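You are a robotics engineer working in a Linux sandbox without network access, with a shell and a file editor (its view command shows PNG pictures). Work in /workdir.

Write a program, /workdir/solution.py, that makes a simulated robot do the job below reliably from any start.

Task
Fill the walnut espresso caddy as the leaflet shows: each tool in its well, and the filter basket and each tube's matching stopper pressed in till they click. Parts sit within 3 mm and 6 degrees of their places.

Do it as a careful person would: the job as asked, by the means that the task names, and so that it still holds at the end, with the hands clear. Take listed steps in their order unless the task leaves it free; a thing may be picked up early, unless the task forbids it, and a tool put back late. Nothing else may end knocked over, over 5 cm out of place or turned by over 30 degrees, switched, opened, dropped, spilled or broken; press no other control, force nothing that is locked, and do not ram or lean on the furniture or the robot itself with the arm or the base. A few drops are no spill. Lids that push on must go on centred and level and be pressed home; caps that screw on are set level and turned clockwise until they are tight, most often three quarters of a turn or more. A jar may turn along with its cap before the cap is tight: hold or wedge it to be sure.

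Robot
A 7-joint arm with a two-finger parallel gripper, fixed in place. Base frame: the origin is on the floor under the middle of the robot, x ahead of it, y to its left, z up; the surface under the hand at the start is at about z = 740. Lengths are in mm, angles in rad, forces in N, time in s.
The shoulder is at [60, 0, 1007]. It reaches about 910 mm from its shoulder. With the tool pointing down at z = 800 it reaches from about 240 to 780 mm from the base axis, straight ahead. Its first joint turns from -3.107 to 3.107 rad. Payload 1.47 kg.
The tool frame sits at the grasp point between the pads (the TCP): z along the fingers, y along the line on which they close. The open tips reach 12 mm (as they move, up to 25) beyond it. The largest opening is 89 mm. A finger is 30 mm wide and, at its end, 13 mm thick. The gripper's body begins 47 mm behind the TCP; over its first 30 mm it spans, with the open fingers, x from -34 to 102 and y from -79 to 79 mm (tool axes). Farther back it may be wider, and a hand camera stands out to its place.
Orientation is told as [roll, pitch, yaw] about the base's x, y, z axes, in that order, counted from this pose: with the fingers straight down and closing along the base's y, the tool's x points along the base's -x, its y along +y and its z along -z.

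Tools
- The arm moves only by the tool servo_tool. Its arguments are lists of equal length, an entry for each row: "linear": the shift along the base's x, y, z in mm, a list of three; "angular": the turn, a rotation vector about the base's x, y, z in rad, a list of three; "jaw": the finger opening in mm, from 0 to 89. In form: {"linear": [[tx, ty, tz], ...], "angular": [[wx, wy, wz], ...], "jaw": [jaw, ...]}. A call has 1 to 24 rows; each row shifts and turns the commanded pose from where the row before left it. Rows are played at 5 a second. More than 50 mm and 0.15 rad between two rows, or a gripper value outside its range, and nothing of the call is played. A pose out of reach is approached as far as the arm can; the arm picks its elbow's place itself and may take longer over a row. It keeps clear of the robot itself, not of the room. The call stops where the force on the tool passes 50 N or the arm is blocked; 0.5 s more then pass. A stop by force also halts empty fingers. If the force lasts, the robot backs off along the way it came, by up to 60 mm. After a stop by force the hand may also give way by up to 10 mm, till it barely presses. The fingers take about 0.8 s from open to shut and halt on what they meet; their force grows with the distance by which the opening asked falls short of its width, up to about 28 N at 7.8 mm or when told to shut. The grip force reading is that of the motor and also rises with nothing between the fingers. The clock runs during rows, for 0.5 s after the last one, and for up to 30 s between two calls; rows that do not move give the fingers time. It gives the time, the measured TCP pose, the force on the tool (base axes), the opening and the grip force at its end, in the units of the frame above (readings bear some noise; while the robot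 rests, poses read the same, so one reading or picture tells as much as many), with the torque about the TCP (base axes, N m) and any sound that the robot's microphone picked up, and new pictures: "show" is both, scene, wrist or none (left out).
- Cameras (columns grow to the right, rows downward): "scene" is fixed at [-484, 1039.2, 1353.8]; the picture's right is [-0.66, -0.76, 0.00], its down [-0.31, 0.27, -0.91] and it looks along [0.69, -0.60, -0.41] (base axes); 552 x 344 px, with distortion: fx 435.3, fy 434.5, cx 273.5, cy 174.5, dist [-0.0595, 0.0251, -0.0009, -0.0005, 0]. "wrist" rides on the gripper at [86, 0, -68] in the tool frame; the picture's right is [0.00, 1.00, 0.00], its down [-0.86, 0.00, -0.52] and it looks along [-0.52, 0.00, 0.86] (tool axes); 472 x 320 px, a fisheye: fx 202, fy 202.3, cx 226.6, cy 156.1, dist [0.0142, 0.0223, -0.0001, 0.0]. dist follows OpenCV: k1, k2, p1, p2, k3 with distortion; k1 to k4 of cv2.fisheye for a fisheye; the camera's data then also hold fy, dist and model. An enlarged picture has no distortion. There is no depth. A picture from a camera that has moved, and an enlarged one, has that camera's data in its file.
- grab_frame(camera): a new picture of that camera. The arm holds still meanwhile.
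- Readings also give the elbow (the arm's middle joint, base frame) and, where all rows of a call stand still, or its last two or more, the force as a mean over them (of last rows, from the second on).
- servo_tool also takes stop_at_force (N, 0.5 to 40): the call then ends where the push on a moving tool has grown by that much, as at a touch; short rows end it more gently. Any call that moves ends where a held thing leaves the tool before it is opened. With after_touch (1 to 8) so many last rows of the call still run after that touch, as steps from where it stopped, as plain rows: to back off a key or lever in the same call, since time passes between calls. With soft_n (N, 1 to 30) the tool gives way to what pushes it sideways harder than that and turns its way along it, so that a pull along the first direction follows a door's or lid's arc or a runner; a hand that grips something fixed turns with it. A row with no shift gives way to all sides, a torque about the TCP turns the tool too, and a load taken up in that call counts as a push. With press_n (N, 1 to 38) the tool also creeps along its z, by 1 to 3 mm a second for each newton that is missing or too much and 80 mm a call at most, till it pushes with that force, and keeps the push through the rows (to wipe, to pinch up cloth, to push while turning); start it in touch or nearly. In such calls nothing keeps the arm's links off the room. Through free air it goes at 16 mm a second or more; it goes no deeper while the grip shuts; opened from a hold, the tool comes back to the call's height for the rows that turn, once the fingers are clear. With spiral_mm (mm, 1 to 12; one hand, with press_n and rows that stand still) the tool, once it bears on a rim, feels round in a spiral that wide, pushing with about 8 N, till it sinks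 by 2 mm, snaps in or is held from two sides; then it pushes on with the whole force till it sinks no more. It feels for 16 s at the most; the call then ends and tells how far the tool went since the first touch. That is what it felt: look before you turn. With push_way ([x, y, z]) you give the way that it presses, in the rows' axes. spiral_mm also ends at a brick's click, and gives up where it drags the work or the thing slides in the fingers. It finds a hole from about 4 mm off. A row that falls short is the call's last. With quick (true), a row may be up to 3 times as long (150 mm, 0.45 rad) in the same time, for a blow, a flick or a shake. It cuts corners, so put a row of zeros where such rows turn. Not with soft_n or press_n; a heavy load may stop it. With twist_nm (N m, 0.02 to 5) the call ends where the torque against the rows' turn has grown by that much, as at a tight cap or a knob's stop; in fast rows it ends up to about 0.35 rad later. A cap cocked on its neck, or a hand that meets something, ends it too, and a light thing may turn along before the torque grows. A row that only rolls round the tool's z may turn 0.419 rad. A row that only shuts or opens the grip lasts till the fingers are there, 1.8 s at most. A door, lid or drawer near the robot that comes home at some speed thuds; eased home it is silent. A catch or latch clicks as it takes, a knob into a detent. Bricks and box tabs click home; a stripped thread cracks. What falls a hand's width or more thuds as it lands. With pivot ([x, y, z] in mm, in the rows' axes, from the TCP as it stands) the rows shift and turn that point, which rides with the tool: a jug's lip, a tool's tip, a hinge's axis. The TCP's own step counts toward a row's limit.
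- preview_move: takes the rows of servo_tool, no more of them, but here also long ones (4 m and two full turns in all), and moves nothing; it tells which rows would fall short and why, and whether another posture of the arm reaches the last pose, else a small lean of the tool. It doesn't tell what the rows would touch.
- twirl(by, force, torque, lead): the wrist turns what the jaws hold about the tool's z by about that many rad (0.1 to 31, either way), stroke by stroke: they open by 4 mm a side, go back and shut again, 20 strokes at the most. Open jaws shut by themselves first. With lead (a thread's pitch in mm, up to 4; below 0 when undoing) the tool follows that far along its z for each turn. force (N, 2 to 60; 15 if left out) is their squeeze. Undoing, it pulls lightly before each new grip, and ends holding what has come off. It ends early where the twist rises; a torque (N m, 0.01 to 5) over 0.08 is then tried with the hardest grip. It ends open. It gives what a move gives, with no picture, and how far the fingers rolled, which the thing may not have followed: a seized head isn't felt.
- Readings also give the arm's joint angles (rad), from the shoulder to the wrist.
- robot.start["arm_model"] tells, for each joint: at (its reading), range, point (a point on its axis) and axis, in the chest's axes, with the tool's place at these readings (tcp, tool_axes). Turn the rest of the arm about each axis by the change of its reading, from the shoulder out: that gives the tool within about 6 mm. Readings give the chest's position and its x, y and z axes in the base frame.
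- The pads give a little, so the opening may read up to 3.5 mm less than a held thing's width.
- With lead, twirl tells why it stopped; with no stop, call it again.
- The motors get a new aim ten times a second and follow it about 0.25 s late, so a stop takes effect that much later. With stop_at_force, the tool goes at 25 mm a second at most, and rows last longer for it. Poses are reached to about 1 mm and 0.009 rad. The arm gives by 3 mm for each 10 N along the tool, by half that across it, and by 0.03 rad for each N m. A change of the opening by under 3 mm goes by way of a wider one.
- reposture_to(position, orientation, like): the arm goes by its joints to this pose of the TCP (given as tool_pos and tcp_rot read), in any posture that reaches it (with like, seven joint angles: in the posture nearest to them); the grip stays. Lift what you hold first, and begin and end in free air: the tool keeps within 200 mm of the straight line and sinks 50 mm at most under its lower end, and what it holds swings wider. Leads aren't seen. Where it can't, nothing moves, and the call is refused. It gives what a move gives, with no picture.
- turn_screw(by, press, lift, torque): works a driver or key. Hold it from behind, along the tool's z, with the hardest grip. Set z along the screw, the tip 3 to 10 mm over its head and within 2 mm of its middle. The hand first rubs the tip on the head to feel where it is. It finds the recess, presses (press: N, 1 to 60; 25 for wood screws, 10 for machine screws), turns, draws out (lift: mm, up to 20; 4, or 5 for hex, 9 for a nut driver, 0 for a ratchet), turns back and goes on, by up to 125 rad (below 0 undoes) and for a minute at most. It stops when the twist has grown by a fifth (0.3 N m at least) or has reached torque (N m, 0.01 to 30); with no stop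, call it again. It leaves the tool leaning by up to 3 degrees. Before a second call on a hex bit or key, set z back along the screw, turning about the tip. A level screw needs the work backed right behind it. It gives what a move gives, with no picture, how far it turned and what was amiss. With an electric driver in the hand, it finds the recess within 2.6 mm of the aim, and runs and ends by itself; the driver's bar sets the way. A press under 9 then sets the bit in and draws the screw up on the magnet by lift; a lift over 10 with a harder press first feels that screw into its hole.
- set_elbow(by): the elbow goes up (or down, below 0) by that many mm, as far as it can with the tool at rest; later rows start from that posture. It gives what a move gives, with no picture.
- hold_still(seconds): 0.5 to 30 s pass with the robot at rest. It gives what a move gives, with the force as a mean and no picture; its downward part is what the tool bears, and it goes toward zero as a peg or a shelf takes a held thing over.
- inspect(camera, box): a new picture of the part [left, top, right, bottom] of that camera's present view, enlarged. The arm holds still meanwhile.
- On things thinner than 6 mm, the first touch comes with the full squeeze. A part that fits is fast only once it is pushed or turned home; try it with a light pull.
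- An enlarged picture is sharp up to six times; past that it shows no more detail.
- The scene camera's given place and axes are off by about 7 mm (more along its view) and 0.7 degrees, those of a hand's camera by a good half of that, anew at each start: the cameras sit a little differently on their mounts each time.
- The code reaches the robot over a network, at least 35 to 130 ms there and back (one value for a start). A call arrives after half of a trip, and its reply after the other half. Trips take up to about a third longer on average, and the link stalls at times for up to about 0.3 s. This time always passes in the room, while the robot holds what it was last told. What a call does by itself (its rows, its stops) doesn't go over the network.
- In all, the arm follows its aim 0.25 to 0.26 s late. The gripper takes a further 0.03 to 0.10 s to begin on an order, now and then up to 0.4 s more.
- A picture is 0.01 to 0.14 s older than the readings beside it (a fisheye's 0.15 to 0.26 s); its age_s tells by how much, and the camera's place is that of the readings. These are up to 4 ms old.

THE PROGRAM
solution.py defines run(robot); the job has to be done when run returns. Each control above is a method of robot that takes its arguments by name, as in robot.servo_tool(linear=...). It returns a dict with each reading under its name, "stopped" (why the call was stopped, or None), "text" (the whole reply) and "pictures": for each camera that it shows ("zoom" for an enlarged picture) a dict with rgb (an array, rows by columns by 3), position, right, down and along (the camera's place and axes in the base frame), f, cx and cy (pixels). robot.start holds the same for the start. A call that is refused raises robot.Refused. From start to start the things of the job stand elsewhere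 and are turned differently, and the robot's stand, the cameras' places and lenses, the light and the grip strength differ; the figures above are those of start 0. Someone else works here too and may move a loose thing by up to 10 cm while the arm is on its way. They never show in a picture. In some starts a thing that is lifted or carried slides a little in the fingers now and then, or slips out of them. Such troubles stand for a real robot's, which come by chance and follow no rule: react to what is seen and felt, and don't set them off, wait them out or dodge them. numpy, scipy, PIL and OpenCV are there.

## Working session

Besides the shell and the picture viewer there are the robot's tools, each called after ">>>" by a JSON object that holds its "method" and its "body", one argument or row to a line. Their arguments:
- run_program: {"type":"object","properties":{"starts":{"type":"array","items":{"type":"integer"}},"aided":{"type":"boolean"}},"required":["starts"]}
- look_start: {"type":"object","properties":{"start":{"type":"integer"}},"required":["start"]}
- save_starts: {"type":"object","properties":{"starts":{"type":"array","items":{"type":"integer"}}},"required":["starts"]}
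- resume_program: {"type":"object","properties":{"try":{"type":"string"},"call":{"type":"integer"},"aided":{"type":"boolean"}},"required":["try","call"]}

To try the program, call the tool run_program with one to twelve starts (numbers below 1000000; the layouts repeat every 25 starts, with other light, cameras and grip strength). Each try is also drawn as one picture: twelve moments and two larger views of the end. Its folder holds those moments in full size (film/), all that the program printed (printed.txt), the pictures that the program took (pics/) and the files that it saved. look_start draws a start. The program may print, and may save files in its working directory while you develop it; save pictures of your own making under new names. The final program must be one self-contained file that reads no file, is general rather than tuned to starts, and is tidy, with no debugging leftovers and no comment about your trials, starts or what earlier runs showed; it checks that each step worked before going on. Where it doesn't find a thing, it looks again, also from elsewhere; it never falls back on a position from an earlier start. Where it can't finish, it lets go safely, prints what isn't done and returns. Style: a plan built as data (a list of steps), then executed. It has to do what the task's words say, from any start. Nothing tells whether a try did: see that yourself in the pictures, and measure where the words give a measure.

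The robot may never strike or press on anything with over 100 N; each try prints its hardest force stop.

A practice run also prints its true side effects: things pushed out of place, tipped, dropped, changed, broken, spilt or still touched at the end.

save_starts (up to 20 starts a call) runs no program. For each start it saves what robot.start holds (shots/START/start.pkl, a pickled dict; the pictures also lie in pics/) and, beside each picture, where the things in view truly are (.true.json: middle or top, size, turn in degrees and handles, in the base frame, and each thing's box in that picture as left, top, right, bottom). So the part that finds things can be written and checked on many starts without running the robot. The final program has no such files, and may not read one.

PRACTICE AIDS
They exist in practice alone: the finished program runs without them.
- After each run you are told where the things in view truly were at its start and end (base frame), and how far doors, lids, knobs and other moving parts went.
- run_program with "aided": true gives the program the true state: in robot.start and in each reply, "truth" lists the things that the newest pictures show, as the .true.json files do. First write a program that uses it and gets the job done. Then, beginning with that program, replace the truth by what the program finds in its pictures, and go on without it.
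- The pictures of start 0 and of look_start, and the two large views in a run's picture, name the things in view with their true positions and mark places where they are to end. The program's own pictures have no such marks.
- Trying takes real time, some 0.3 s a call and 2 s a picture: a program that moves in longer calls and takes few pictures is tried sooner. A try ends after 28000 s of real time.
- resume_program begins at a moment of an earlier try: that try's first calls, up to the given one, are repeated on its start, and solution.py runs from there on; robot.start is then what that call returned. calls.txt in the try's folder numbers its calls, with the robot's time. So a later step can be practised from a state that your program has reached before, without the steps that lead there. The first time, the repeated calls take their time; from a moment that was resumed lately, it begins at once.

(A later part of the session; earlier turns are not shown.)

```bash
cd /workdir; cat src/a_base.py src/b_model.py src/c_view.py src/d_caddy.py
```

```text
"""Fill the walnut espresso caddy as its leaflet shows.

The hand camera is calibrated on the caddy, the parts are found by their colours and outlines, and each step of
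PLAN is then carried out: look closely, grip, check the grip, carry, seat by feel, and check the result.
Lengths are in mm, angles in rad, forces in N. Poses are 4 x 4 matrices in the base frame.
"""
from dataclasses import dataclass
from itertools import product

import cv2
import numpy as np
from scipy.spatial.transform import Rotation

# ---------------------------------------------------------------------------------------------------- geometry

UP = np.array([0.0, 0.0, 1.0])


def unit(v):
    v = np.asarray(v, float)
    return v / (np.linalg.norm(v, axis=-1, keepdims=True) + 1e-12)


def pose(position=(0, 0, 0), turn=(0, 0, 0)):
    """A pose from a position and a rotation vector or matrix."""
    turn = np.asarray(turn, float)
    T = np.eye(4)
    T[:3, :3] = turn if turn.ndim == 2 else Rotation.from_rotvec(turn).as_matrix()
    T[:3, 3] = position
    return T


def poses(positions, turns):
    """A stack of poses from positions and a stack of rotation matrices."""
    stack = np.tile(np.eye(4), (len(turns), 1, 1))
    stack[:, :3, :3], stack[:, :3, 3] = turns, positions
    return stack


def inverse(T):
    return np.linalg.inv(T)


def apply(T, points):
    """The points, given in the frame T (or in each of a stack of frames), in the parent frame."""
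    points = np.asarray(points, float)
    if T.ndim == 2:
        return points @ T[:3, :3].T + T[:3, 3]
    return points @ T[:, :3, :3].swapaxes(1, 2) + T[:, None, :3, 3]


def shifted(T, by):
    moved = T.copy()
    moved[..., :3, 3] += by
    return moved


def turned(T, by, about):
    """T turned by a rotation vector about a point."""
    return pose(about, by) @ shifted(T, -np.asarray(about, float))


def lifted(T, height):
    """T, or each of a stack of poses, raised to at least that height."""
    return shifted(T, np.maximum(height - T[..., 2, 3], 0)[..., None] * UP)


def euler(order, angles):
    """Rotation matrices from angles in degrees, about fixed axes."""
    return Rotation.from_euler(order, angles, degrees=True).as_matrix()


def difference(A, B):
    """The shift and the rotation vector that lead from A to B."""
    return B[:3, 3] - A[:3, 3], Rotation.from_matrix(B[:3, :3] @ A[:3, :3].T).as_rotvec()


def angle(a, b):
    return float(np.arccos(np.clip(np.dot(unit(a), unit(b)), -1, 1)))


def ring(radius, height, count):
    t = (np.arange(count) + 0.5) * 2 * np.pi / count
    return np.c_[radius * np.cos(t), radius * np.sin(t), np.full(count, float(height))]


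# ---------------------------------------------------------------------------------------------------- the hand

def mirrored(x, y, z):
    return [(x, y, z), (x, (-y[1], -y[0]), z)]


# Boxes (x range, y range, z range) in the tool frame: knuckles, body, plug, camera with its stalk, wrist.
HAND_BOXES = mirrored((-8, 8), (45, 81), (-92, -42)) + [
    ((-30, 30), (-48, 48), (-80, -47)), ((-38, 38), (-48, 48), (-150, -80)), ((-55, -30), (-18, 18), (-124, -80)),
    ((74, 104), (-16, 16), (-92, -58)), ((35, 80), (-8, 8), (-125, -80)), ((-48, 48), (-48, 48), (-290, -150))]


def fingertip(opening):
    """How far the finger tips reach beyond the TCP."""
    return -30 + np.sqrt(55 ** 2 - (opening / 2 - 9) ** 2)


def finger_boxes(opening):
    half, tip = opening / 2, fingertip(opening)
    return (mirrored((-15.5, 15.5), (half, half + 7), (tip - 38, tip))
            + mirrored((-10, 10), (half + 7, half + 13), (tip - 38, tip - 4))
            + mirrored((-15.5, 15.5), (half + 1, half + 20), (tip - 52, tip - 36))
            + mirrored((-15.5, 15.5), (half + 1, half + 35), (tip - 70, tip - 48)))


def box_corners(box, margin=0.0):
    return np.array(np.meshgrid(*[(low - margin, high + margin) for low, high in box])).reshape(3, -1).T


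# ---------------------------------------------------------------------------------------------------- the caddy

# The caddy's frame lies in the middle of its top face: x along it, y toward the row of tubes.
CADDY_HALF = (162, 76)
BOARD_MIDDLE, BOARD_HALF = (0, 62), (380, 160)
BOARD_TOP, TABLE_TOP, TABLE_FRONT = -29.6, -41.6, -135
WELLS = {"red": (-135, 45, 13.1), "teal": (-95, 45, 13.1), "yellow": (-55, 45, 13.1), "brush": (-17, 40, 7.6),
         "cup": (29, 40, 27.2), "inner glass": (85, 40, 21.7), "outer glass": (134, 40, 21.7),
         "tamper": (-124, -35, 26.2), "leveller": (-56, -35, 29.2), "portafilter": (118, -35, 31.2)}
DOTS = {(-135, 20): (165, 60, 60), (-95, 20): (70, 135, 130), (-55, 20): (215, 170, 70)}
DOT_RADIUS = 6
CADDY_HEIGHT = 782


def caddy_outline():
    """Points and tangents along the edges of the caddy's top face."""
    circles = list(WELLS.values()) + [(x, y, DOT_RADIUS) for x, y in DOTS]
    rims = [ring(r, 0, int(16 + r)) for _, _, r in circles]
    points = [rim + (x, y, 0) for rim, (x, y, _) in zip(rims, circles)]
    tangents = [unit(np.cross(UP, rim)) for rim in rims]
    for side in (-1, 1):
        for along, count in ((0, 40), (1, 20)):
            edge = np.zeros((count, 3))
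            edge[:, along] = np.linspace(-1, 1, count) * (CADDY_HALF[along] - 15)
            edge[:, 1 - along] = side * CADDY_HALF[1 - along]
            points.append(edge)
            tangents.append(np.tile(np.eye(3)[along], (count, 1)))
    return np.vstack(points), np.vstack(tangents)


def caddy_block(caddy):
    return apply(caddy, box_corners([(-half, half) for half in CADDY_HALF] + [(BOARD_TOP, 0)]))


def ground(caddy, points):
    """The height of the caddy, the board or the table under the points."""
    flat = (points[..., :2] - caddy[:2, 3]) @ caddy[:2, :2]
    on_board, on_caddy = (abs(flat - BOARD_MIDDLE) < BOARD_HALF).all(-1), (abs(flat) < CADDY_HALF).all(-1)
    return caddy[2, 3] + np.where(on_caddy, 0, np.where(on_board, BOARD_TOP, TABLE_TOP))


# ---------------------------------------------------------------------------------------------------- pictures

class View:
    """An enlarged, undistorted picture of the hand camera, and the tool's pose and opening when it was taken."""

    def __init__(self, picture, tool, opening, camera):
        self.focal = picture["f"]
        self.centre = np.array([picture["cx"], picture["cy"]]) - 0.5
        self.size = np.array(picture["rgb"].shape[1::-1])
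        self.tool, self.opening, self.camera = tool, opening, camera
        self.smooth = cv2.GaussianBlur(picture["rgb"].astype(np.float32), (0, 0), 0.9)
        self.free = self.free_of_hand()

    @property
    def pose(self):
        return self.tool @ self.camera.mount

    @property
    def eye(self):
        return self.pose[:3, 3]

    @property
    def matrix(self):
        lens = np.array([[self.focal, 0, self.centre[0], 0], [0, self.focal, self.centre[1], 0], [0, 0, 1, 0]])
        return lens @ inverse(self.pose)

    def project(self, points):
        matrix = self.matrix
        x, y, depth = matrix[:, :3] @ points.reshape(-1, 3).T + matrix[:, 3:]
        at = np.where(depth > 1, [x, y] / np.maximum(depth, 1), -1e4)
        return at.T.reshape(*points.shape[:-1], 2)

    def hull_mask(self, solids):
        """The pixels covered by convex solids, each given by its corner points."""
        mask = np.zeros(self.size[::-1], np.uint8)
        for corners in solids:
            depth = (corners - self.eye) @ self.pose[:3, 2] - 15
            ahead, behind = corners[depth > 0], corners[depth <= 0]
            share = depth[depth > 0, None] / (depth[depth > 0, None] - depth[depth <= 0])
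            cut = ahead[:, None] + share[..., None] * (behind - ahead[:, None])
            if len(ahead):
                hull = cv2.convexHull(self.project(np.vstack([ahead, *cut])).astype(np.float32))
                cv2.fillConvexPoly(mask, np.round(hull).astype(np.int32), 1)
        return mask > 0

    def mask(self, corners):
        """Marks the pixels of a convex solid, and a fringe round them, as of no use."""
        self.free &= cv2.dilate(np.uint8(self.hull_mask([corners])), np.ones((9, 9), np.uint8)) == 0

    def free_of_hand(self):
        boxes = finger_boxes(self.opening) + HAND_BOXES[:3]
        return ~self.hull_mask([apply(self.tool, box_corners(box, 1.2)) for box in boxes])

    def sample(self, image, points, outside=0):
        """The image's values where the points (rows by columns by 3) appear."""
        at = self.project(points).astype(np.float32)
        return cv2.remap(image, at[..., 0], at[..., 1], cv2.INTER_LINEAR, borderValue=(outside,) * 4)

    def frames(self, points, margin):
        column, row = np.moveaxis(self.project(points), -1, 0)
        return (np.minimum(column, row) >= margin) & (column < self.size[0] - margin) & (row < self.size[1] - margin)

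    def shows(self, points, margin=3):
        """Which points lie in the picture and clear of the fingers."""
        inside = self.frames(points, margin)
        column, row = np.moveaxis(self.project(points), -1, 0).astype(int) * inside
        return inside & self.free[row, column]

    def edge_profiles(self, points, tangents, reach):
        """Looks across outline points for edges: the normals, the offsets tried and the edge strength at each."""
        rays = points - self.eye
        pixel = np.median(np.linalg.norm(rays, axis=1)) / self.focal
        step = max(0.5 * pixel, reach / 20)
        count = int(np.ceil(reach / step)) + 3
        offsets = np.arange(-count, count + 1) * step
        normals = unit(np.cross(rays, tangents))
        across = points[:, None] + normals[:, None] * offsets[:, None]
        colour = sum(self.sample(self.smooth, across + k * step * tangents[:, None]) for k in (-4, -2, 0, 2, 4)) / 5
        change = colour[:, 4:] - colour[:, :-4]
        mean = (colour[:, 4:] + colour[:, :-4]) / 2 + 12
        shade = (change * unit(mean)).sum(-1)
        hue = np.maximum((change ** 2).sum(-1) - shade ** 2, 0)
        strength = np.sqrt(shade ** 2 + 9 * hue) / np.linalg.norm(mean, axis=-1)
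        return normals, offsets[2:-2], strength * self.shows(across[:, 2:-2], 6), pixel


def edge_peaks(offsets, strength, count=4):
    """The offsets and weights of the strongest edges in each profile."""
    left, middle, right = strength[:, :-2], strength[:, 1:-1], strength[:, 2:]
    peaks = np.where((middle > left) & (middle >= right) & (left > 0) & (right > 0), middle, 0)
    exact = offsets[1:-1] + (offsets[1] - offsets[0]) * (right - left) / (2 * np.maximum(2 * middle - left - right, 1e-9))
    best = np.argsort(-peaks, axis=1)[:, :count]
    peaks = np.take_along_axis(peaks, best, 1)
    weight = peaks ** 2 / (peaks ** 2 + 0.06 ** 2) * np.sqrt(peaks / (peaks[:, :1] + 1e-9))
    return np.where(peaks > 0, np.take_along_axis(exact, best, 1), 0), weight


def solve_edges(jacobian, offsets, weights, scale, blur, stiffness):
    """The step that brings most outline points onto an edge, and the share of each point that it explains."""
    step = np.zeros(jacobian.shape[1])
    for spread in blur * np.array([2, 2, 1.5, 1.5, 1, 1, 1, 1]):
        sigma = np.maximum(spread, 0.6 * scale)[:, None]
        match = weights * np.exp(-0.5 * ((offsets - (jacobian @ step)[:, None]) / sigma) ** 2)
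        share = match / (match.sum(1, keepdims=True) + 0.25) / sigma ** 2
        normal = jacobian.T @ (jacobian * share.sum(1)[:, None]) + np.diag(stiffness)
        step = np.linalg.solve(normal, jacobian.T @ (share * offsets).sum(1))
    return step, match.max(1)


class Camera:
    """The hand camera: its lens, and its mount, which is refined by calibration."""

    def __init__(self, picture):
        self.lens = picture
        lean = np.arctan2(0.52, 0.854)
        axes = [[0, 1, 0], [-np.cos(lean), 0, -np.sin(lean)], [-np.sin(lean), 0, np.cos(lean)]]
        self.mount = pose((86, 0, -68), np.transpose(axes))
        self.white = np.ones(3, np.float32)

    def box(self, tool, target, radius):
        """The box of the fisheye picture that holds a ball about the target."""
        local = apply(inverse(tool @ self.mount), target)
        off_axis = np.arctan2(np.hypot(*local[:2]), local[2])
        bent = off_axis * (1 + sum(k * off_axis ** (2 * i + 2) for i, k in enumerate(self.lens["dist"][:4])))
        middle = unit(local[:2]) * bent * self.lens["f"] + (self.lens["cx"], self.lens["cy"])
        half = max(np.arctan2(radius, np.linalg.norm(local)) * self.lens["f"], 36)
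        size = np.array(self.lens["rgb"].shape[1::-1])
        middle = np.clip(middle, 20, size - 20)
        return [int(v) for v in np.r_[np.maximum(middle - half, 0), np.minimum(middle + half, size)]]


# ---------------------------------------------------------------------------------------------------- finding the caddy

def plane_grid(frame, half_x, half_y, pitch):
    x, y = np.meshgrid(np.arange(-half_x, half_x + 1, pitch), np.arange(-half_y, half_y + 1, pitch))
    return apply(frame, np.stack([x, y, 0 * x], -1))


def spot_caddy(view):
    """The caddy's rough pose in a wide view, by matching a drawing of its top face."""
    pitch, half = 4, np.add(CADDY_HALF, 12)
    drawing = np.full((2 * half[1] + pitch, 2 * half[0] + pitch, 3), (175, 145, 100), np.float32)
    middle = half + pitch // 2
    cv2.rectangle(drawing, tuple(middle - CADDY_HALF), tuple(middle + CADDY_HALF), (90, 62, 54), -1)
    for x, y, r in WELLS.values():
        cv2.circle(drawing, tuple(middle + (x, y)), round(r), (105, 70, 45) if r > 20 else (20, 20, 20), -1)
    for place, colour in DOTS.items():
        cv2.circle(drawing, tuple(middle + place), DOT_RADIUS, colour, -1)
    drawing = np.log(cv2.resize(drawing, None, fx=1 / pitch, fy=1 / pitch, interpolation=cv2.INTER_AREA) + 20)
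    picture = np.log(view.smooth + 20)
    neutral = float(np.median(picture))
    picture[~view.free] = neutral
    best = (-1.0, None)
    for yaw in np.arange(0, 2 * np.pi, np.radians(3)):
        grid = plane_grid(pose((*view.eye[:2], CADDY_HEIGHT), UP * yaw), 640, 640, pitch)
        match = cv2.matchTemplate(view.sample(picture, grid, neutral), drawing, cv2.TM_CCOEFF_NORMED)
        _, quality, _, (column, row) = cv2.minMaxLoc(match)
        if quality > best[0]:
            best = (quality, pose(grid[row + half[1] // pitch, column + half[0] // pitch], UP * yaw))
    return best[1]


def fit_caddy(views, caddy, reaches, calibrate=False, hidden=None):
    """Fits the caddy's edges, and with calibrate also the camera's mount. Gives the pose and the edges' support."""
    outline, directions = caddy_outline()
    camera, support = views[0].camera, 0.0
    for reach in reaches:
        rows = []
        for view in views:
            points, tangents = apply(caddy, outline), directions @ caddy[:3, :3].T
            keep = view.shows(points, 8)
            if hidden:
                keep &= ~hidden(view.eye, points)
            if keep.sum() < 20:
                continue
            points = points[keep]
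            normals, offsets, strength, pixel = view.edge_profiles(points, tangents[keep], reach)
            axes = view.pose[:3, :3]
            jacobian = np.c_[normals, np.cross(points - caddy[:3, 3], normals)[:, 2],
                             -normals @ axes, -np.cross(points - view.eye, normals) @ axes]
            rows.append((jacobian, *edge_peaks(offsets, strength), np.full(len(points), pixel)))
        if not rows:
            return caddy, 0.0
        free = 1.0 if calibrate else 1e12
        stiffness = np.r_[0.01, 0.01, 1 if calibrate else 30, 100, [0.1 * free] * 3, [1e4 * free] * 3]
        step, explained = solve_edges(*map(np.concatenate, zip(*rows)), reach / 5, stiffness)
        caddy = shifted(turned(caddy, UP * step[3], caddy[:3, 3]), step[:3])
        camera.mount = camera.mount @ pose(step[4:7], step[7:])
        support = float(explained.mean())
    return caddy, support
```

```bash
cd /workdir; cat src/e_shape.py src/f_colour.py src/g_fit.py
```

```text
# ---------------------------------------------------------------------------------------------------- the parts

class Body:
    """A solid of revolution about the z of its frame. The profile lists (radius, height, material up to the next)."""

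    def __init__(self, profile, marks=(), frame=np.eye(4)):
        self.frame = frame
        self.corners = np.array([(0, profile[0][1])] + [p[:2] for p in profile[1:]], float)
        self.materials = [p[2] for p in profile[:-1]]
        self.steps = np.diff(self.corners, axis=0)
        bends = [angle(a, b) > 0.5 for a, b in zip(self.steps, self.steps[1:])]
        self.circles = list(marks) + [tuple(corner) for corner, bend, below, above in zip(
            self.corners[1:], bends, self.materials, self.materials[1:]) if bend or below != above]

    def stations(self, pitch):
        """Evenly spaced places on the profile: radius, height, direction, length and material."""
        for corner, step, material in zip(self.corners, self.steps, self.materials):
            count = int(np.ceil(np.linalg.norm(step) / pitch))
            for k in range(count):
                yield *(corner + step * (k + 0.5) / count), unit(step), np.linalg.norm(step) / count, material

    def skin(self, pitch):
        """Points on the surface, their normals scaled by the area that each stands for, and their materials."""
        points, normals, materials = [], [], []
        for radius, height, (outward, upward), length, material in self.stations(pitch):
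            count = max(int(2 * np.pi * radius / pitch), 3)
            points.append(ring(radius, height, count))
            normals.append(ring(upward, -outward, count) * length * 2 * np.pi * radius / count)
            materials += [material] * count
        return apply(self.frame, np.vstack(points)), np.vstack(normals) @ self.frame[:3, :3].T, materials

    def outline(self, eye, pitch):
        """Points and tangents of the circles, and of the limbs that are seen from the eye."""
        eye = apply(inverse(self.frame), eye)
        points = [ring(radius, height, int(2 * np.pi * radius / pitch)) for radius, height in self.circles]
        tangents = [unit(np.cross(UP, circle)) for circle in points]
        for radius, height, (outward, upward), _, _ in self.stations(pitch):
            grazing = (radius * upward + outward * (eye[2] - height)) / (upward * np.hypot(*eye[:2]) + 1e-9)
            if abs(grazing) < 0.9:
                around = np.arctan2(eye[1], eye[0]) + np.arccos(grazing) * np.array([-1, 1])
                radial = np.c_[np.cos(around), np.sin(around), [0, 0]]
                points.append(radial * radius + UP * height)
                tangents.append(radial * outward + UP * upward)
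        return apply(self.frame, np.vstack(points)), np.vstack(tangents) @ self.frame[:3, :3].T

    def slabs(self):
        """The solid cut into short lengths, each given by the points of its two end circles."""
        radii, heights = self.corners[1:-1].T
        cuts = np.linspace(heights[0], heights[-1], 2 + int(np.ptp(heights) / 12))
        for low, high in zip(cuts, cuts[1:]):
            radius = np.interp(np.linspace(low, high, 12), heights, radii).max()
            yield apply(self.frame, np.vstack([ring(radius, low, 20), ring(radius, high, 20)]))

    def holds(self, points, margin):
        """Which points lie deeper in the solid than the margin."""
        local = (points - self.frame[:3, 3]) @ self.frame[:3, :3]
        radii, heights = self.corners[1:-1].T
        inside = (local[..., 2] > heights[0] + margin) & (local[..., 2] < heights[-1] - margin)
        return inside & (np.hypot(local[..., 0], local[..., 1]) < np.interp(local[..., 2], heights, radii) - margin)


class Shape:
    """A part's form and the materials that give it away. Its frame lies in the middle of its foot, with z upward."""

    def __init__(self, telltale, *bodies):
        self.telltale, self.bodies, self.round = telltale.split(), bodies, len(bodies) == 1
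        self.radius, self.height = bodies[0].corners.max(0)
        self.foot = bodies[0].corners[1, 0]
        skins = [body.skin(np.clip(self.radius / 3.5, 4, 7)) for body in bodies]
        self.points, self.normals, self.materials = map(np.concatenate, zip(*skins))
        self.hull = np.vstack([apply(body.frame, ring(*corner, 16)) for body in bodies for corner in body.corners[1:-1]])
        self.slabs = [slab for body in bodies for slab in body.slabs()]
        self.middle = (self.hull.min(0) + self.hull.max(0)) / 2
        self.reach = np.linalg.norm(self.hull - self.middle, axis=1).max()
        patch = self.points[np.isin(self.materials, self.telltale)]
        self.patch, self.patch_radius = patch.mean(0), np.sort(np.ptp(patch, axis=0))[1] / 2

    def contains(self, T, point):
        return any(body.holds(apply(inverse(T), point), -2) for body in self.bodies)

    def hides(self, T, eye, points, margin=0.25):
        """Which points the part, at the pose T, hides from the eye."""
        eye, points = apply(inverse(T), eye), apply(inverse(T), points)
        rays = unit(eye - points)
        start = np.maximum(((self.middle - points) * rays).sum(1) - self.reach, 0)
        path = points[:, None] + rays[:, None] * (start[:, None] + np.arange(1, 2 * self.reach, 1.5))[..., None]
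        return np.any([body.holds(path, margin).any(1) for body in self.bodies], axis=0)

    def outline(self, T, eye, pitch=2.5):
        """Points and tangents of the edges that the part, at the pose T, shows to the eye."""
        outlines = [body.outline(apply(inverse(T), eye), pitch) for body in self.bodies]
        points, tangents = map(np.vstack, zip(*outlines))
        points, tangents = apply(T, points), tangents @ T[:3, :3].T
        seen = ~self.hides(T, eye, points)
        return points[seen], tangents[seen]


def tube(colour):
    return Shape(colour, Body([(0, 0, "beans"), (12, 0, "beans"), (12.5, 1.2, "beans"), (12.5, 52, colour), (12.5, 74, "glass"),
                       (12.5, 85, "glass"), (0, 85)], marks=[(10.8, 85)]))


def stopper(colour):
    return Shape(colour, Body([(r, z, colour) for r, z in ((0, 0), (8.8, 0), (10.6, 1.5), (10.6, 9), (13.5, 9), (13.5, 19.6),
                                                   (12, 21), (0, 21))]))


COLOURS = ("red", "teal", "yellow")
SHAPES = {
    **{f"{colour} tube": tube(colour) for colour in COLOURS},
    **{f"{colour} stopper": stopper(colour) for colour in COLOURS},
    "brush": Shape("beech", Body([(0, 0, "beech"), (6.5, 0, "beech"), (7, 2, "beech"), (7, 56, "beech"), (6.3, 68, "chrome"),
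                         (6.2, 84, "bristles"), (7, 108, "bristles"), (0, 108)])),
    "cup": Shape("black hollow", Body([(0, 0, "black"), (26, 0, "black"), (26.5, 1.2, "black"), (26.5, 58, "hollow"), (0, 58)],
                      marks=[(25.2, 58)])),
    "glass": Shape("glass", Body([(0, 0, "glass"), (20.5, 0, "glass"), (21, 1.2, "glass"), (21, 56, "glass"), (0, 56)],
                        marks=[(21.1, 26), (21.1, 42)])),
    "tamper": Shape("walnut", Body([(0, 0, "chrome"), (24.8, 0, "chrome"), (25.5, 1.5, "chrome"), (25.5, 8, "steel"),
                          (12.8, 9, "walnut"), (9.7, 20, "walnut"), (9.7, 35, "walnut"), (15.8, 53, "walnut"),
                          (16.8, 61, "walnut"), (16.2, 68, "walnut"), (10.8, 73.5, "walnut"), (0, 73.5)], marks=[(24, 8.5)])),
    "leveller": Shape("copper", Body([(0, 0, "chrome"), (27.5, 0, "chrome"), (28.4, 2.5, "chrome"), (28.4, 14.5, "copper"),
                            (28.4, 33, "copper"), (27.8, 34, "copper"), (0, 34)])),
    "basket": Shape("steel", Body([(0, 0, "chrome"), (25, 0, "chrome"), (26.5, 2, "chrome"), (26.5, 25, "chrome"),
                          (29.5, 25, "chrome"), (29.5, 26, "steel"), (0, 26)], marks=[(25.8, 26)])),
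    "portafilter": Shape("black", Body([(0, 0, "chrome"), (29, 0, "chrome"), (30.5, 2, "chrome"), (30.5, 32, "chrome"), (0, 32)],
                              marks=[(27.2, 32)]),
                         Body([(0, 30, "chrome"), (5, 30, "chrome"), (5, 52, "black"), (7.6, 52, "black"),
                               (11.3, 55, "black"), (11.3, 135.5, "black"), (10, 137, "black"), (0, 137)],
                              frame=pose((0, 0, 23), (0, -np.pi / 2, 0)))),
}
CLOTH = Shape("paper", Body([(0, 0, "paper"), (85, 0, "paper"), (60, 60, "paper"), (25, 130, "paper"), (0, 130)]))


class Sheet:
    """The leaflet's face. Its frame lies in the middle of its lower edge, with y toward its back."""
    half_width, length, lean = 210, 297, 0.47
    slope = np.array([0, np.sin(lean), np.cos(lean)])
    middle, reach = np.zeros(3), 210

    def __init__(self):
        edge, _ = self.outline(np.eye(4), None)
        inward = np.where(edge[:, 2:] > 0, np.outer(-np.sign(edge[:, 0]), (1, 0, 0)), self.slope)
        self.points = np.vstack([edge + 6 * inward, edge - 8 * inward])
        self.normals = np.tile(np.cross((1, 0, 0), self.slope), (len(self.points), 1))
        self.materials = np.repeat(["paper", "table"], len(edge))
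        self.hull = self.at(*np.array([(-1, 1, -1, 1), (0, 0, 1, 1)]) * [[self.half_width], [self.length]])
        self.slabs = [self.slope * up + box_corners([(-213, 213), (-2, 60), (0, 6)]) for up in range(0, self.length, 6)]

    def at(self, across, up):
        return np.outer(across, (1, 0, 0)) + np.outer(up, self.slope)

    def outline(self, T, _eye):
        across, up = np.arange(-200, 201, 8), np.arange(5, 150, 8)
        points = np.vstack([self.at(across, 0 * across)] + [self.at(0 * up + side * self.half_width, up) for side in (-1, 1)])
        tangents = np.array([(1, 0, 0)] * len(across) + [self.slope] * 2 * len(up))
        return apply(T, points), tangents @ T[:3, :3].T


LEAFLET = Sheet()


# ---------------------------------------------------------------------------------------------------- finding the parts

# Mean, spread and correlations of log(red / green), log(blue / green) and log(brightness), relative to the board.
MATERIALS = {
    "board": ((0.00, 0.00, -0.01), (0.02, 0.03, 0.18), (-0.4, -0.4, 0.3)),
    "table": ((0.09, -0.10, -0.37), (0.03, 0.07, 0.18), (-0.8, -0.4, 0.4)),
    "red": ((0.70, 0.12, -0.70), (0.20, 0.11, 0.37), (0.0, -0.3, 0.7)),
    "teal": ((-0.68, 0.21, -0.54), (0.20, 0.08, 0.32), (-0.6, -0.2, 0.7)),
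    "yellow": ((0.11, -0.77, -0.36), (0.05, 0.25, 0.36), (-0.6, -0.7, 0.5)),
    "beans": ((-0.14, 0.15, -0.67), (0.04, 0.05, 0.25), (-0.6, -0.2, 0.4)),
    "glass": ((-0.16, 0.12, -0.31), (0.05, 0.06, 0.20), (-0.6, 0.1, -0.1)),
    "black": ((-0.05, 0.11, -1.20), (0.06, 0.11, 0.32), (-0.8, -0.3, 0.3)),
    "hollow": ((-0.05, 0.09, -1.85), (0.06, 0.10, 0.55), (-0.7, -0.3, 0.3)),
    "walnut": ((0.16, -0.01, -1.03), (0.07, 0.11, 0.32), (-0.8, -0.5, 0.6)),
    "copper": ((0.53, -0.53, -0.75), (0.09, 0.20, 0.45), (-0.8, -0.7, 0.7)),
    "steel": ((-0.14, 0.27, -0.27), (0.03, 0.04, 0.40), (-0.3, -0.2, 0.5)),
    "beech": ((0.16, -0.24, -0.51), (0.04, 0.08, 0.25), (-0.8, -0.5, 0.6)),
    "bristles": ((0.04, -0.09, -0.58), (0.03, 0.06, 0.27), (-0.7, -0.6, 0.7)),
    "paper": ((-0.10, 0.18, 0.15), (0.025, 0.05, 0.22), (-0.6, -0.3, 0.3)),
}
LAYERS = {material: index for index, material in enumerate(MATERIALS)}


def board_colour(views, caddy):
    grid = plane_grid(shifted(caddy @ pose((*BOARD_MIDDLE, 0)), UP * BOARD_TOP), *np.subtract(BOARD_HALF, 10), 8)
    bare = ground(caddy, grid) < caddy[2, 3]
    return np.median(np.vstack([view.sample(view.smooth, grid)[view.shows(grid) & bare] for view in views]), axis=0)


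def likeness(view):
    """For each material and pixel: from 1 where it looks like that material to -1 where it looks like another."""
    red, green, blue = cv2.split(np.log(view.smooth * np.float32(150 / view.camera.white) + 10))
    colour = np.reshape([red - green, blue - green, (red + green + blue) / 3 - np.float32(np.log(160))], (3, -1))
    density = []
    for mean, spread, (a, b, c) in MATERIALS.values():
        root = np.linalg.cholesky(np.outer(spread, spread) * [[1, a, b], [a, 1, c], [b, c, 1]]).astype(np.float32)
        distance = np.square(np.linalg.inv(root) @ (colour - np.float32(mean)[:, None])).sum(0)
        density.append(1 / np.square(np.square(1 + distance / 5)) / np.diag(root).prod())
    density = np.reshape(density, (-1, *red.shape))
    rivals = density[:2].sum(0) + 0.1 * (density.sum(0) - density) + 0.05
    return (density - rivals) / (density + rivals) * view.free


class Evidence:
    """What some views say about the materials at any place. A match counts for little where no wood lies behind it."""
    SCALE = 127

    def __init__(self, views, caddy, clutter=()):
        self.views, self.layers = views, []
        table = apply(caddy, box_corners([(-650, 520), (TABLE_FRONT, 520), (TABLE_TOP, TABLE_TOP)]))
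        for view in views:
            trust = np.where(view.hull_mask([table]) & ~view.hull_mask(clutter), 1, 0.25).astype(np.float32)
            layers = likeness(view) * self.SCALE
            self.layers.append(np.minimum(layers, layers * trust).astype(np.int8))

    def explain(self, solids):
        """Lets the pixels of these solids no longer speak for anything else."""
        for view, layers in zip(self.views, self.layers):
            covered = view.hull_mask(solids)
            layers[:, covered] = np.minimum(layers[:, covered], 0)

    def peaks(self, shape, caddy, region, count):
        """The places in the region (x and y ranges about the caddy) most like the part's telltale patch."""
        (left, right), (front, back) = region
        x, y, z = np.meshgrid(np.arange(left, right, 5), np.arange(front, back, 5), np.arange(TABLE_TOP + 11, 65, 10))
        grid = apply(caddy, np.stack([x, y, z], -1).reshape(len(x), -1, 3)).astype(np.float32)
        total, seen = 0, 0.7
        for view, layers in zip(self.views, self.layers):
            blur = max(int(1.5 * shape.patch_radius * view.focal / (view.eye[2] - caddy[2, 3])), 1)
            layer = layers[[LAYERS[material] for material in shape.telltale]].max(0) / np.float32(self.SCALE)
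            values = view.sample(cv2.blur(layer, (blur, blur)), grid)
            total, seen = total + values, seen + (values != 0)
        score, grid, found = (total / seen).ravel(), grid.reshape(-1, 3), []
        while len(found) < count and score.max() > -0.25:
            found.append(grid[score.argmax()])
            score[np.hypot(*(grid - found[-1]).T[:2]) < 2 * shape.patch_radius + 8] = -1
        return found

    def score(self, shape, tried, count=240):
        """For a stack of poses: the evidence summed over the part's area in all views, and that area."""
        pick = np.flatnonzero(shape.materials != "chrome")
        pick = pick[::1 + len(pick) // count]
        layer = np.array([LAYERS[material] for material in shape.materials[pick]])
        points = np.c_[shape.points[pick], np.ones(len(pick))].T.astype(np.float32)
        middles = apply(tried, [shape.middle])[:, 0]
        total, area = np.zeros(len(tried)), np.zeros(len(tried))
        for view, layers in zip(self.views, self.layers):
            if not view.frames(middles, -60 - shape.reach).any():
                continue
            x, y, depth = ((view.matrix @ tried).astype(np.float32) @ points).swapaxes(0, 1)
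            column, row = ((v / np.maximum(depth, 1) + 0.5).astype(np.int32) for v in (x, y))
            inside = (column > 0) & (column < view.size[0]) & (row > 0) & (row < view.size[1]) & (depth > 1)
            pixel = (row * view.size[0] + column) * inside
            toward = np.einsum("ni,nij->nj", unit(view.eye - middles), tried[:, :3, :3])
            facing = np.maximum(toward @ shape.normals[pick].T, 0) * inside
            total += (layers.ravel()[pixel + layer * view.free.size] * facing).sum(1)
            area += (view.free.ravel()[pixel] * facing).sum(1)
        return total / self.SCALE, area

    def climb(self, shape, T, spread, turning, rest=lambda tried: tried, rounds=9):
        """Improves a pose by trying random neighbours, ever closer. Gives it with its mean and total evidence."""
        random = np.random.default_rng(0)
        for scale in 0.75 ** np.arange(rounds):
            steps = random.normal(size=(50, 6)) * scale * np.r_[spread, spread, 0, turning]
            steps[0] = 0
            turns = Rotation.from_rotvec(steps[:, 3:]).as_matrix() @ T[:3, :3]
            tried = rest(poses(apply(T, shape.middle) + steps[:, :3] - turns @ shape.middle, turns))
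            total, area = self.score(shape, tried)
            T = tried[total.argmax()]
        return T, total.max() / (area[total.argmax()] + 1e-6), total.max()


def fit_edges(views, shape, T, reaches, slack=(5, 5, 5, 0.2, 0.2, 0.2), axes=np.eye(3), hidden=None):
    """Fits a part's edges. Slack tells how freely it shifts along and turns about the axes. Gives pose and support."""
    support = 0.0
    for reach in reaches:
        middle, rows = apply(T, shape.middle), []
        for view in views:
            points, tangents = shape.outline(T, view.eye)
            keep = view.shows(points, 8)
            if hidden:
                keep &= ~hidden(view.eye, points)
            if keep.sum() < 10:
                continue
            normals, offsets, strength, pixel = view.edge_profiles(points[keep], tangents[keep], reach)
            jacobian = np.c_[normals @ axes, np.cross(points[keep] - middle, normals) @ axes]
            rows.append((jacobian, *edge_peaks(offsets, strength), np.full(len(normals), pixel)))
        if not rows:
            return T, 0.0
        step, explained = solve_edges(*map(np.concatenate, zip(*rows)), reach / 5, 10 / np.square(slack))
        T = shifted(turned(T, axes @ step[3:], middle), axes @ step[:3])
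        support = float(explained.mean())
    return T, support


def resting(shape, caddy, tried):
    """A stack of poses, each lowered or raised till the part touches the ground."""
    points = apply(tried, np.vstack([shape.hull, shape.points[::4]]))
    return shifted(tried, np.outer((ground(caddy, points) - points[..., 2]).max(1), UP))


def attitudes(shape):
    """Rotations that sample the ways in which a part may rest."""
    if shape.round:
        return euler("xyz", [(0, tilt, heading) for tilt in (0, 20, 40, 60, 78, 95, 120, 160, 180) for heading in
                             np.linspace(0, 360, 1 + int(23 * np.sin(np.radians(tilt))), endpoint=False)])
    return euler("xyz", [(roll, -5, heading) for roll in (0, 180) for heading in range(0, 360, 8)])


SURE, LIKELY = 0.55, 0.35  # merits of sightings


@dataclass
class Sighting:
    """A part's pose, and how well its colours and edges there agree with the pictures."""
    pose: np.ndarray
    colour: float
    edges: float

    @property
    def merit(self):
        return self.edges + 0.5 * min(self.colour, 0.5) - 0.05 * (self.pose[2, 2] < -0.5)


def judge(evidence, shape, T, reaches, **freedom):
    """Fits a part's edges from a rough pose, in the sharpest views of it."""
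    middle = apply(T, shape.middle)
    views = sorted((view for view in evidence.views if view.frames(middle, 15)),
                   key=lambda view: np.linalg.norm(middle - view.eye) / view.focal)[:4]
    T, edges = fit_edges(views, shape, T, reaches, **freedom)
    total, area = evidence.score(shape, T[None], 5000)
    return Sighting(T, total[0] / (area[0] + 1e-6), edges * len(views) / max(len(views), len(evidence.views[:2])))


def ranked(sightings):
    return sorted(sightings, key=lambda sighting: -sighting.merit)


def search(evidence, shape, caddy, region, places, seeds, hints=(), hidden=None):
    """Sightings of a part in a region, best first. It tries the hints, so many places, and so many attitudes at each."""
    turns, rough = attitudes(shape), []
    pointing, turning = (turns[:, :, 2], (0.15, 0.15, 0.15)) if shape.round else (turns[:, :, 0], (0.04, 0.04, 0.12))
    for place in evidence.peaks(shape, caddy, region, places):
        tried = resting(shape, caddy, poses(place - turns @ shape.patch, turns))
        total = evidence.score(shape, tried)[0] - 1e9 * (turns[:, 2, 2] < -0.7)
        if shape.round:
            total[0] = np.inf
        for _ in range(seeds):
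            best = total.argmax()
            total[pointing @ pointing[best] > 0.7] = -np.inf
            rough.append(evidence.climb(shape, tried[best], 3 + shape.reach / 8, turning,
                                        lambda nearby: resting(shape, caddy, nearby)))
    rough = distinct(shape, [T for T, colour, _ in sorted(rough, key=lambda found: -found[2]) if colour > -0.2], 5)
    reaches = (5, 3, 2) if shape.round else (9, 6, 4, 2)
    sightings = [judge(evidence, shape, T, reaches, hidden=hidden) for T in [*hints, *rough[:max(places, seeds)]]]
    for change in look_alikes(shape) if sightings else ():
        sightings.append(judge(evidence, shape, ranked(sightings)[0].pose @ change, reaches, hidden=hidden))
    return ranked(sightings)


def look_alikes(shape):
    """Changes of a part's pose that leave it looking much the same: reversals, and shifts along its length."""
    over, length = (np.pi, 0, 0), UP if shape.round else np.array([1.0, 0, 0])
    return [turned(np.eye(4), over if shape.round else UP * np.pi, shape.patch), turned(np.eye(4), over, shape.middle),
            pose(8 * length), pose(-8 * length)]


def gap(shape, A, B):
    """How far apart two poses of a part are, at the worst of its ends."""
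    ends = np.array([(0, 0, 0), (0, 0, shape.height)] if shape.round else shape.hull)
    return np.linalg.norm(apply(A, ends) - apply(B, ends), axis=1).max()


def distinct(shape, tried, spacing):
    """The poses, without those that lie close to an earlier one."""
    kept = []
    for T in tried:
        if all(gap(shape, T, other) > spacing for other in kept):
            kept.append(T)
    return kept


def steadied(shape, T):
    """A fitted pose, set exactly upright if it nearly is."""
    if not shape.round or angle(T[:3, 2], UP) > 0.07:
        return T
    return turned(T, np.cross(T[:3, 2], UP), apply(T, shape.middle))


def fit_held(view, caddy, part, hold):
    """The sighting of a part between the fingers, where it may have slid or swung from the hold it was given."""
    evidence, axes = Evidence([view], caddy), view.tool[:3, :3]
    expected, pads = view.tool @ inverse(hold), apply(view.tool, UP * (fingertip(part.width) - 8))
    freedom, found = dict(slack=(4, 0.7, 4, 0.02, 0.1, 0.02), axes=axes), []
    for swings, slides in (((0, -0.2, 0.2), (0, 6, 12)), (np.arange(-1.6, 1.61, 0.2), (0, 9, 18, 27))):
        for swing, slide in product(swings, slides):
            T = shifted(turned(expected, axes[:, 1] * swing, pads), -UP * slide)
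            found.append(judge(evidence, part.shape, T, (5, 3, 1.5, 1), **freedom))
        best = ranked(found)[0]
        if best.merit > SURE:
            break
    return found[0] if found[0].merit > best.merit - 0.03 else best


def find_scenery(views, caddy):
    """The leaflet and the cloth, which stand behind the board, each with its pose if it is seen."""
    evidence, found = Evidence(views, caddy, [caddy_block(caddy)]), []
    for shape, headings in ((LEAFLET, np.arange(-0.5, 0.51, 0.05)), (CLOTH, [0])):
        tried = np.array([caddy @ pose((x, y, TABLE_TOP), UP * heading) for heading in headings
                          for x in range(-450, 451, 45) for y in range(230, 460, 8)])
        T, colour, _ = evidence.climb(shape, tried[evidence.score(shape, tried)[0].argmax()], 15, (0, 0, 0.06))
        if shape is LEAFLET:
            T = fit_edges(views, shape, T, (12, 8, 4), slack=(20, 20, 1e-3, 1e-5, 1e-5, 0.1))[0]
        if colour > -0.2:
            found.append((shape, T))
            evidence.explain([apply(T, shape.hull)])
    return found
```

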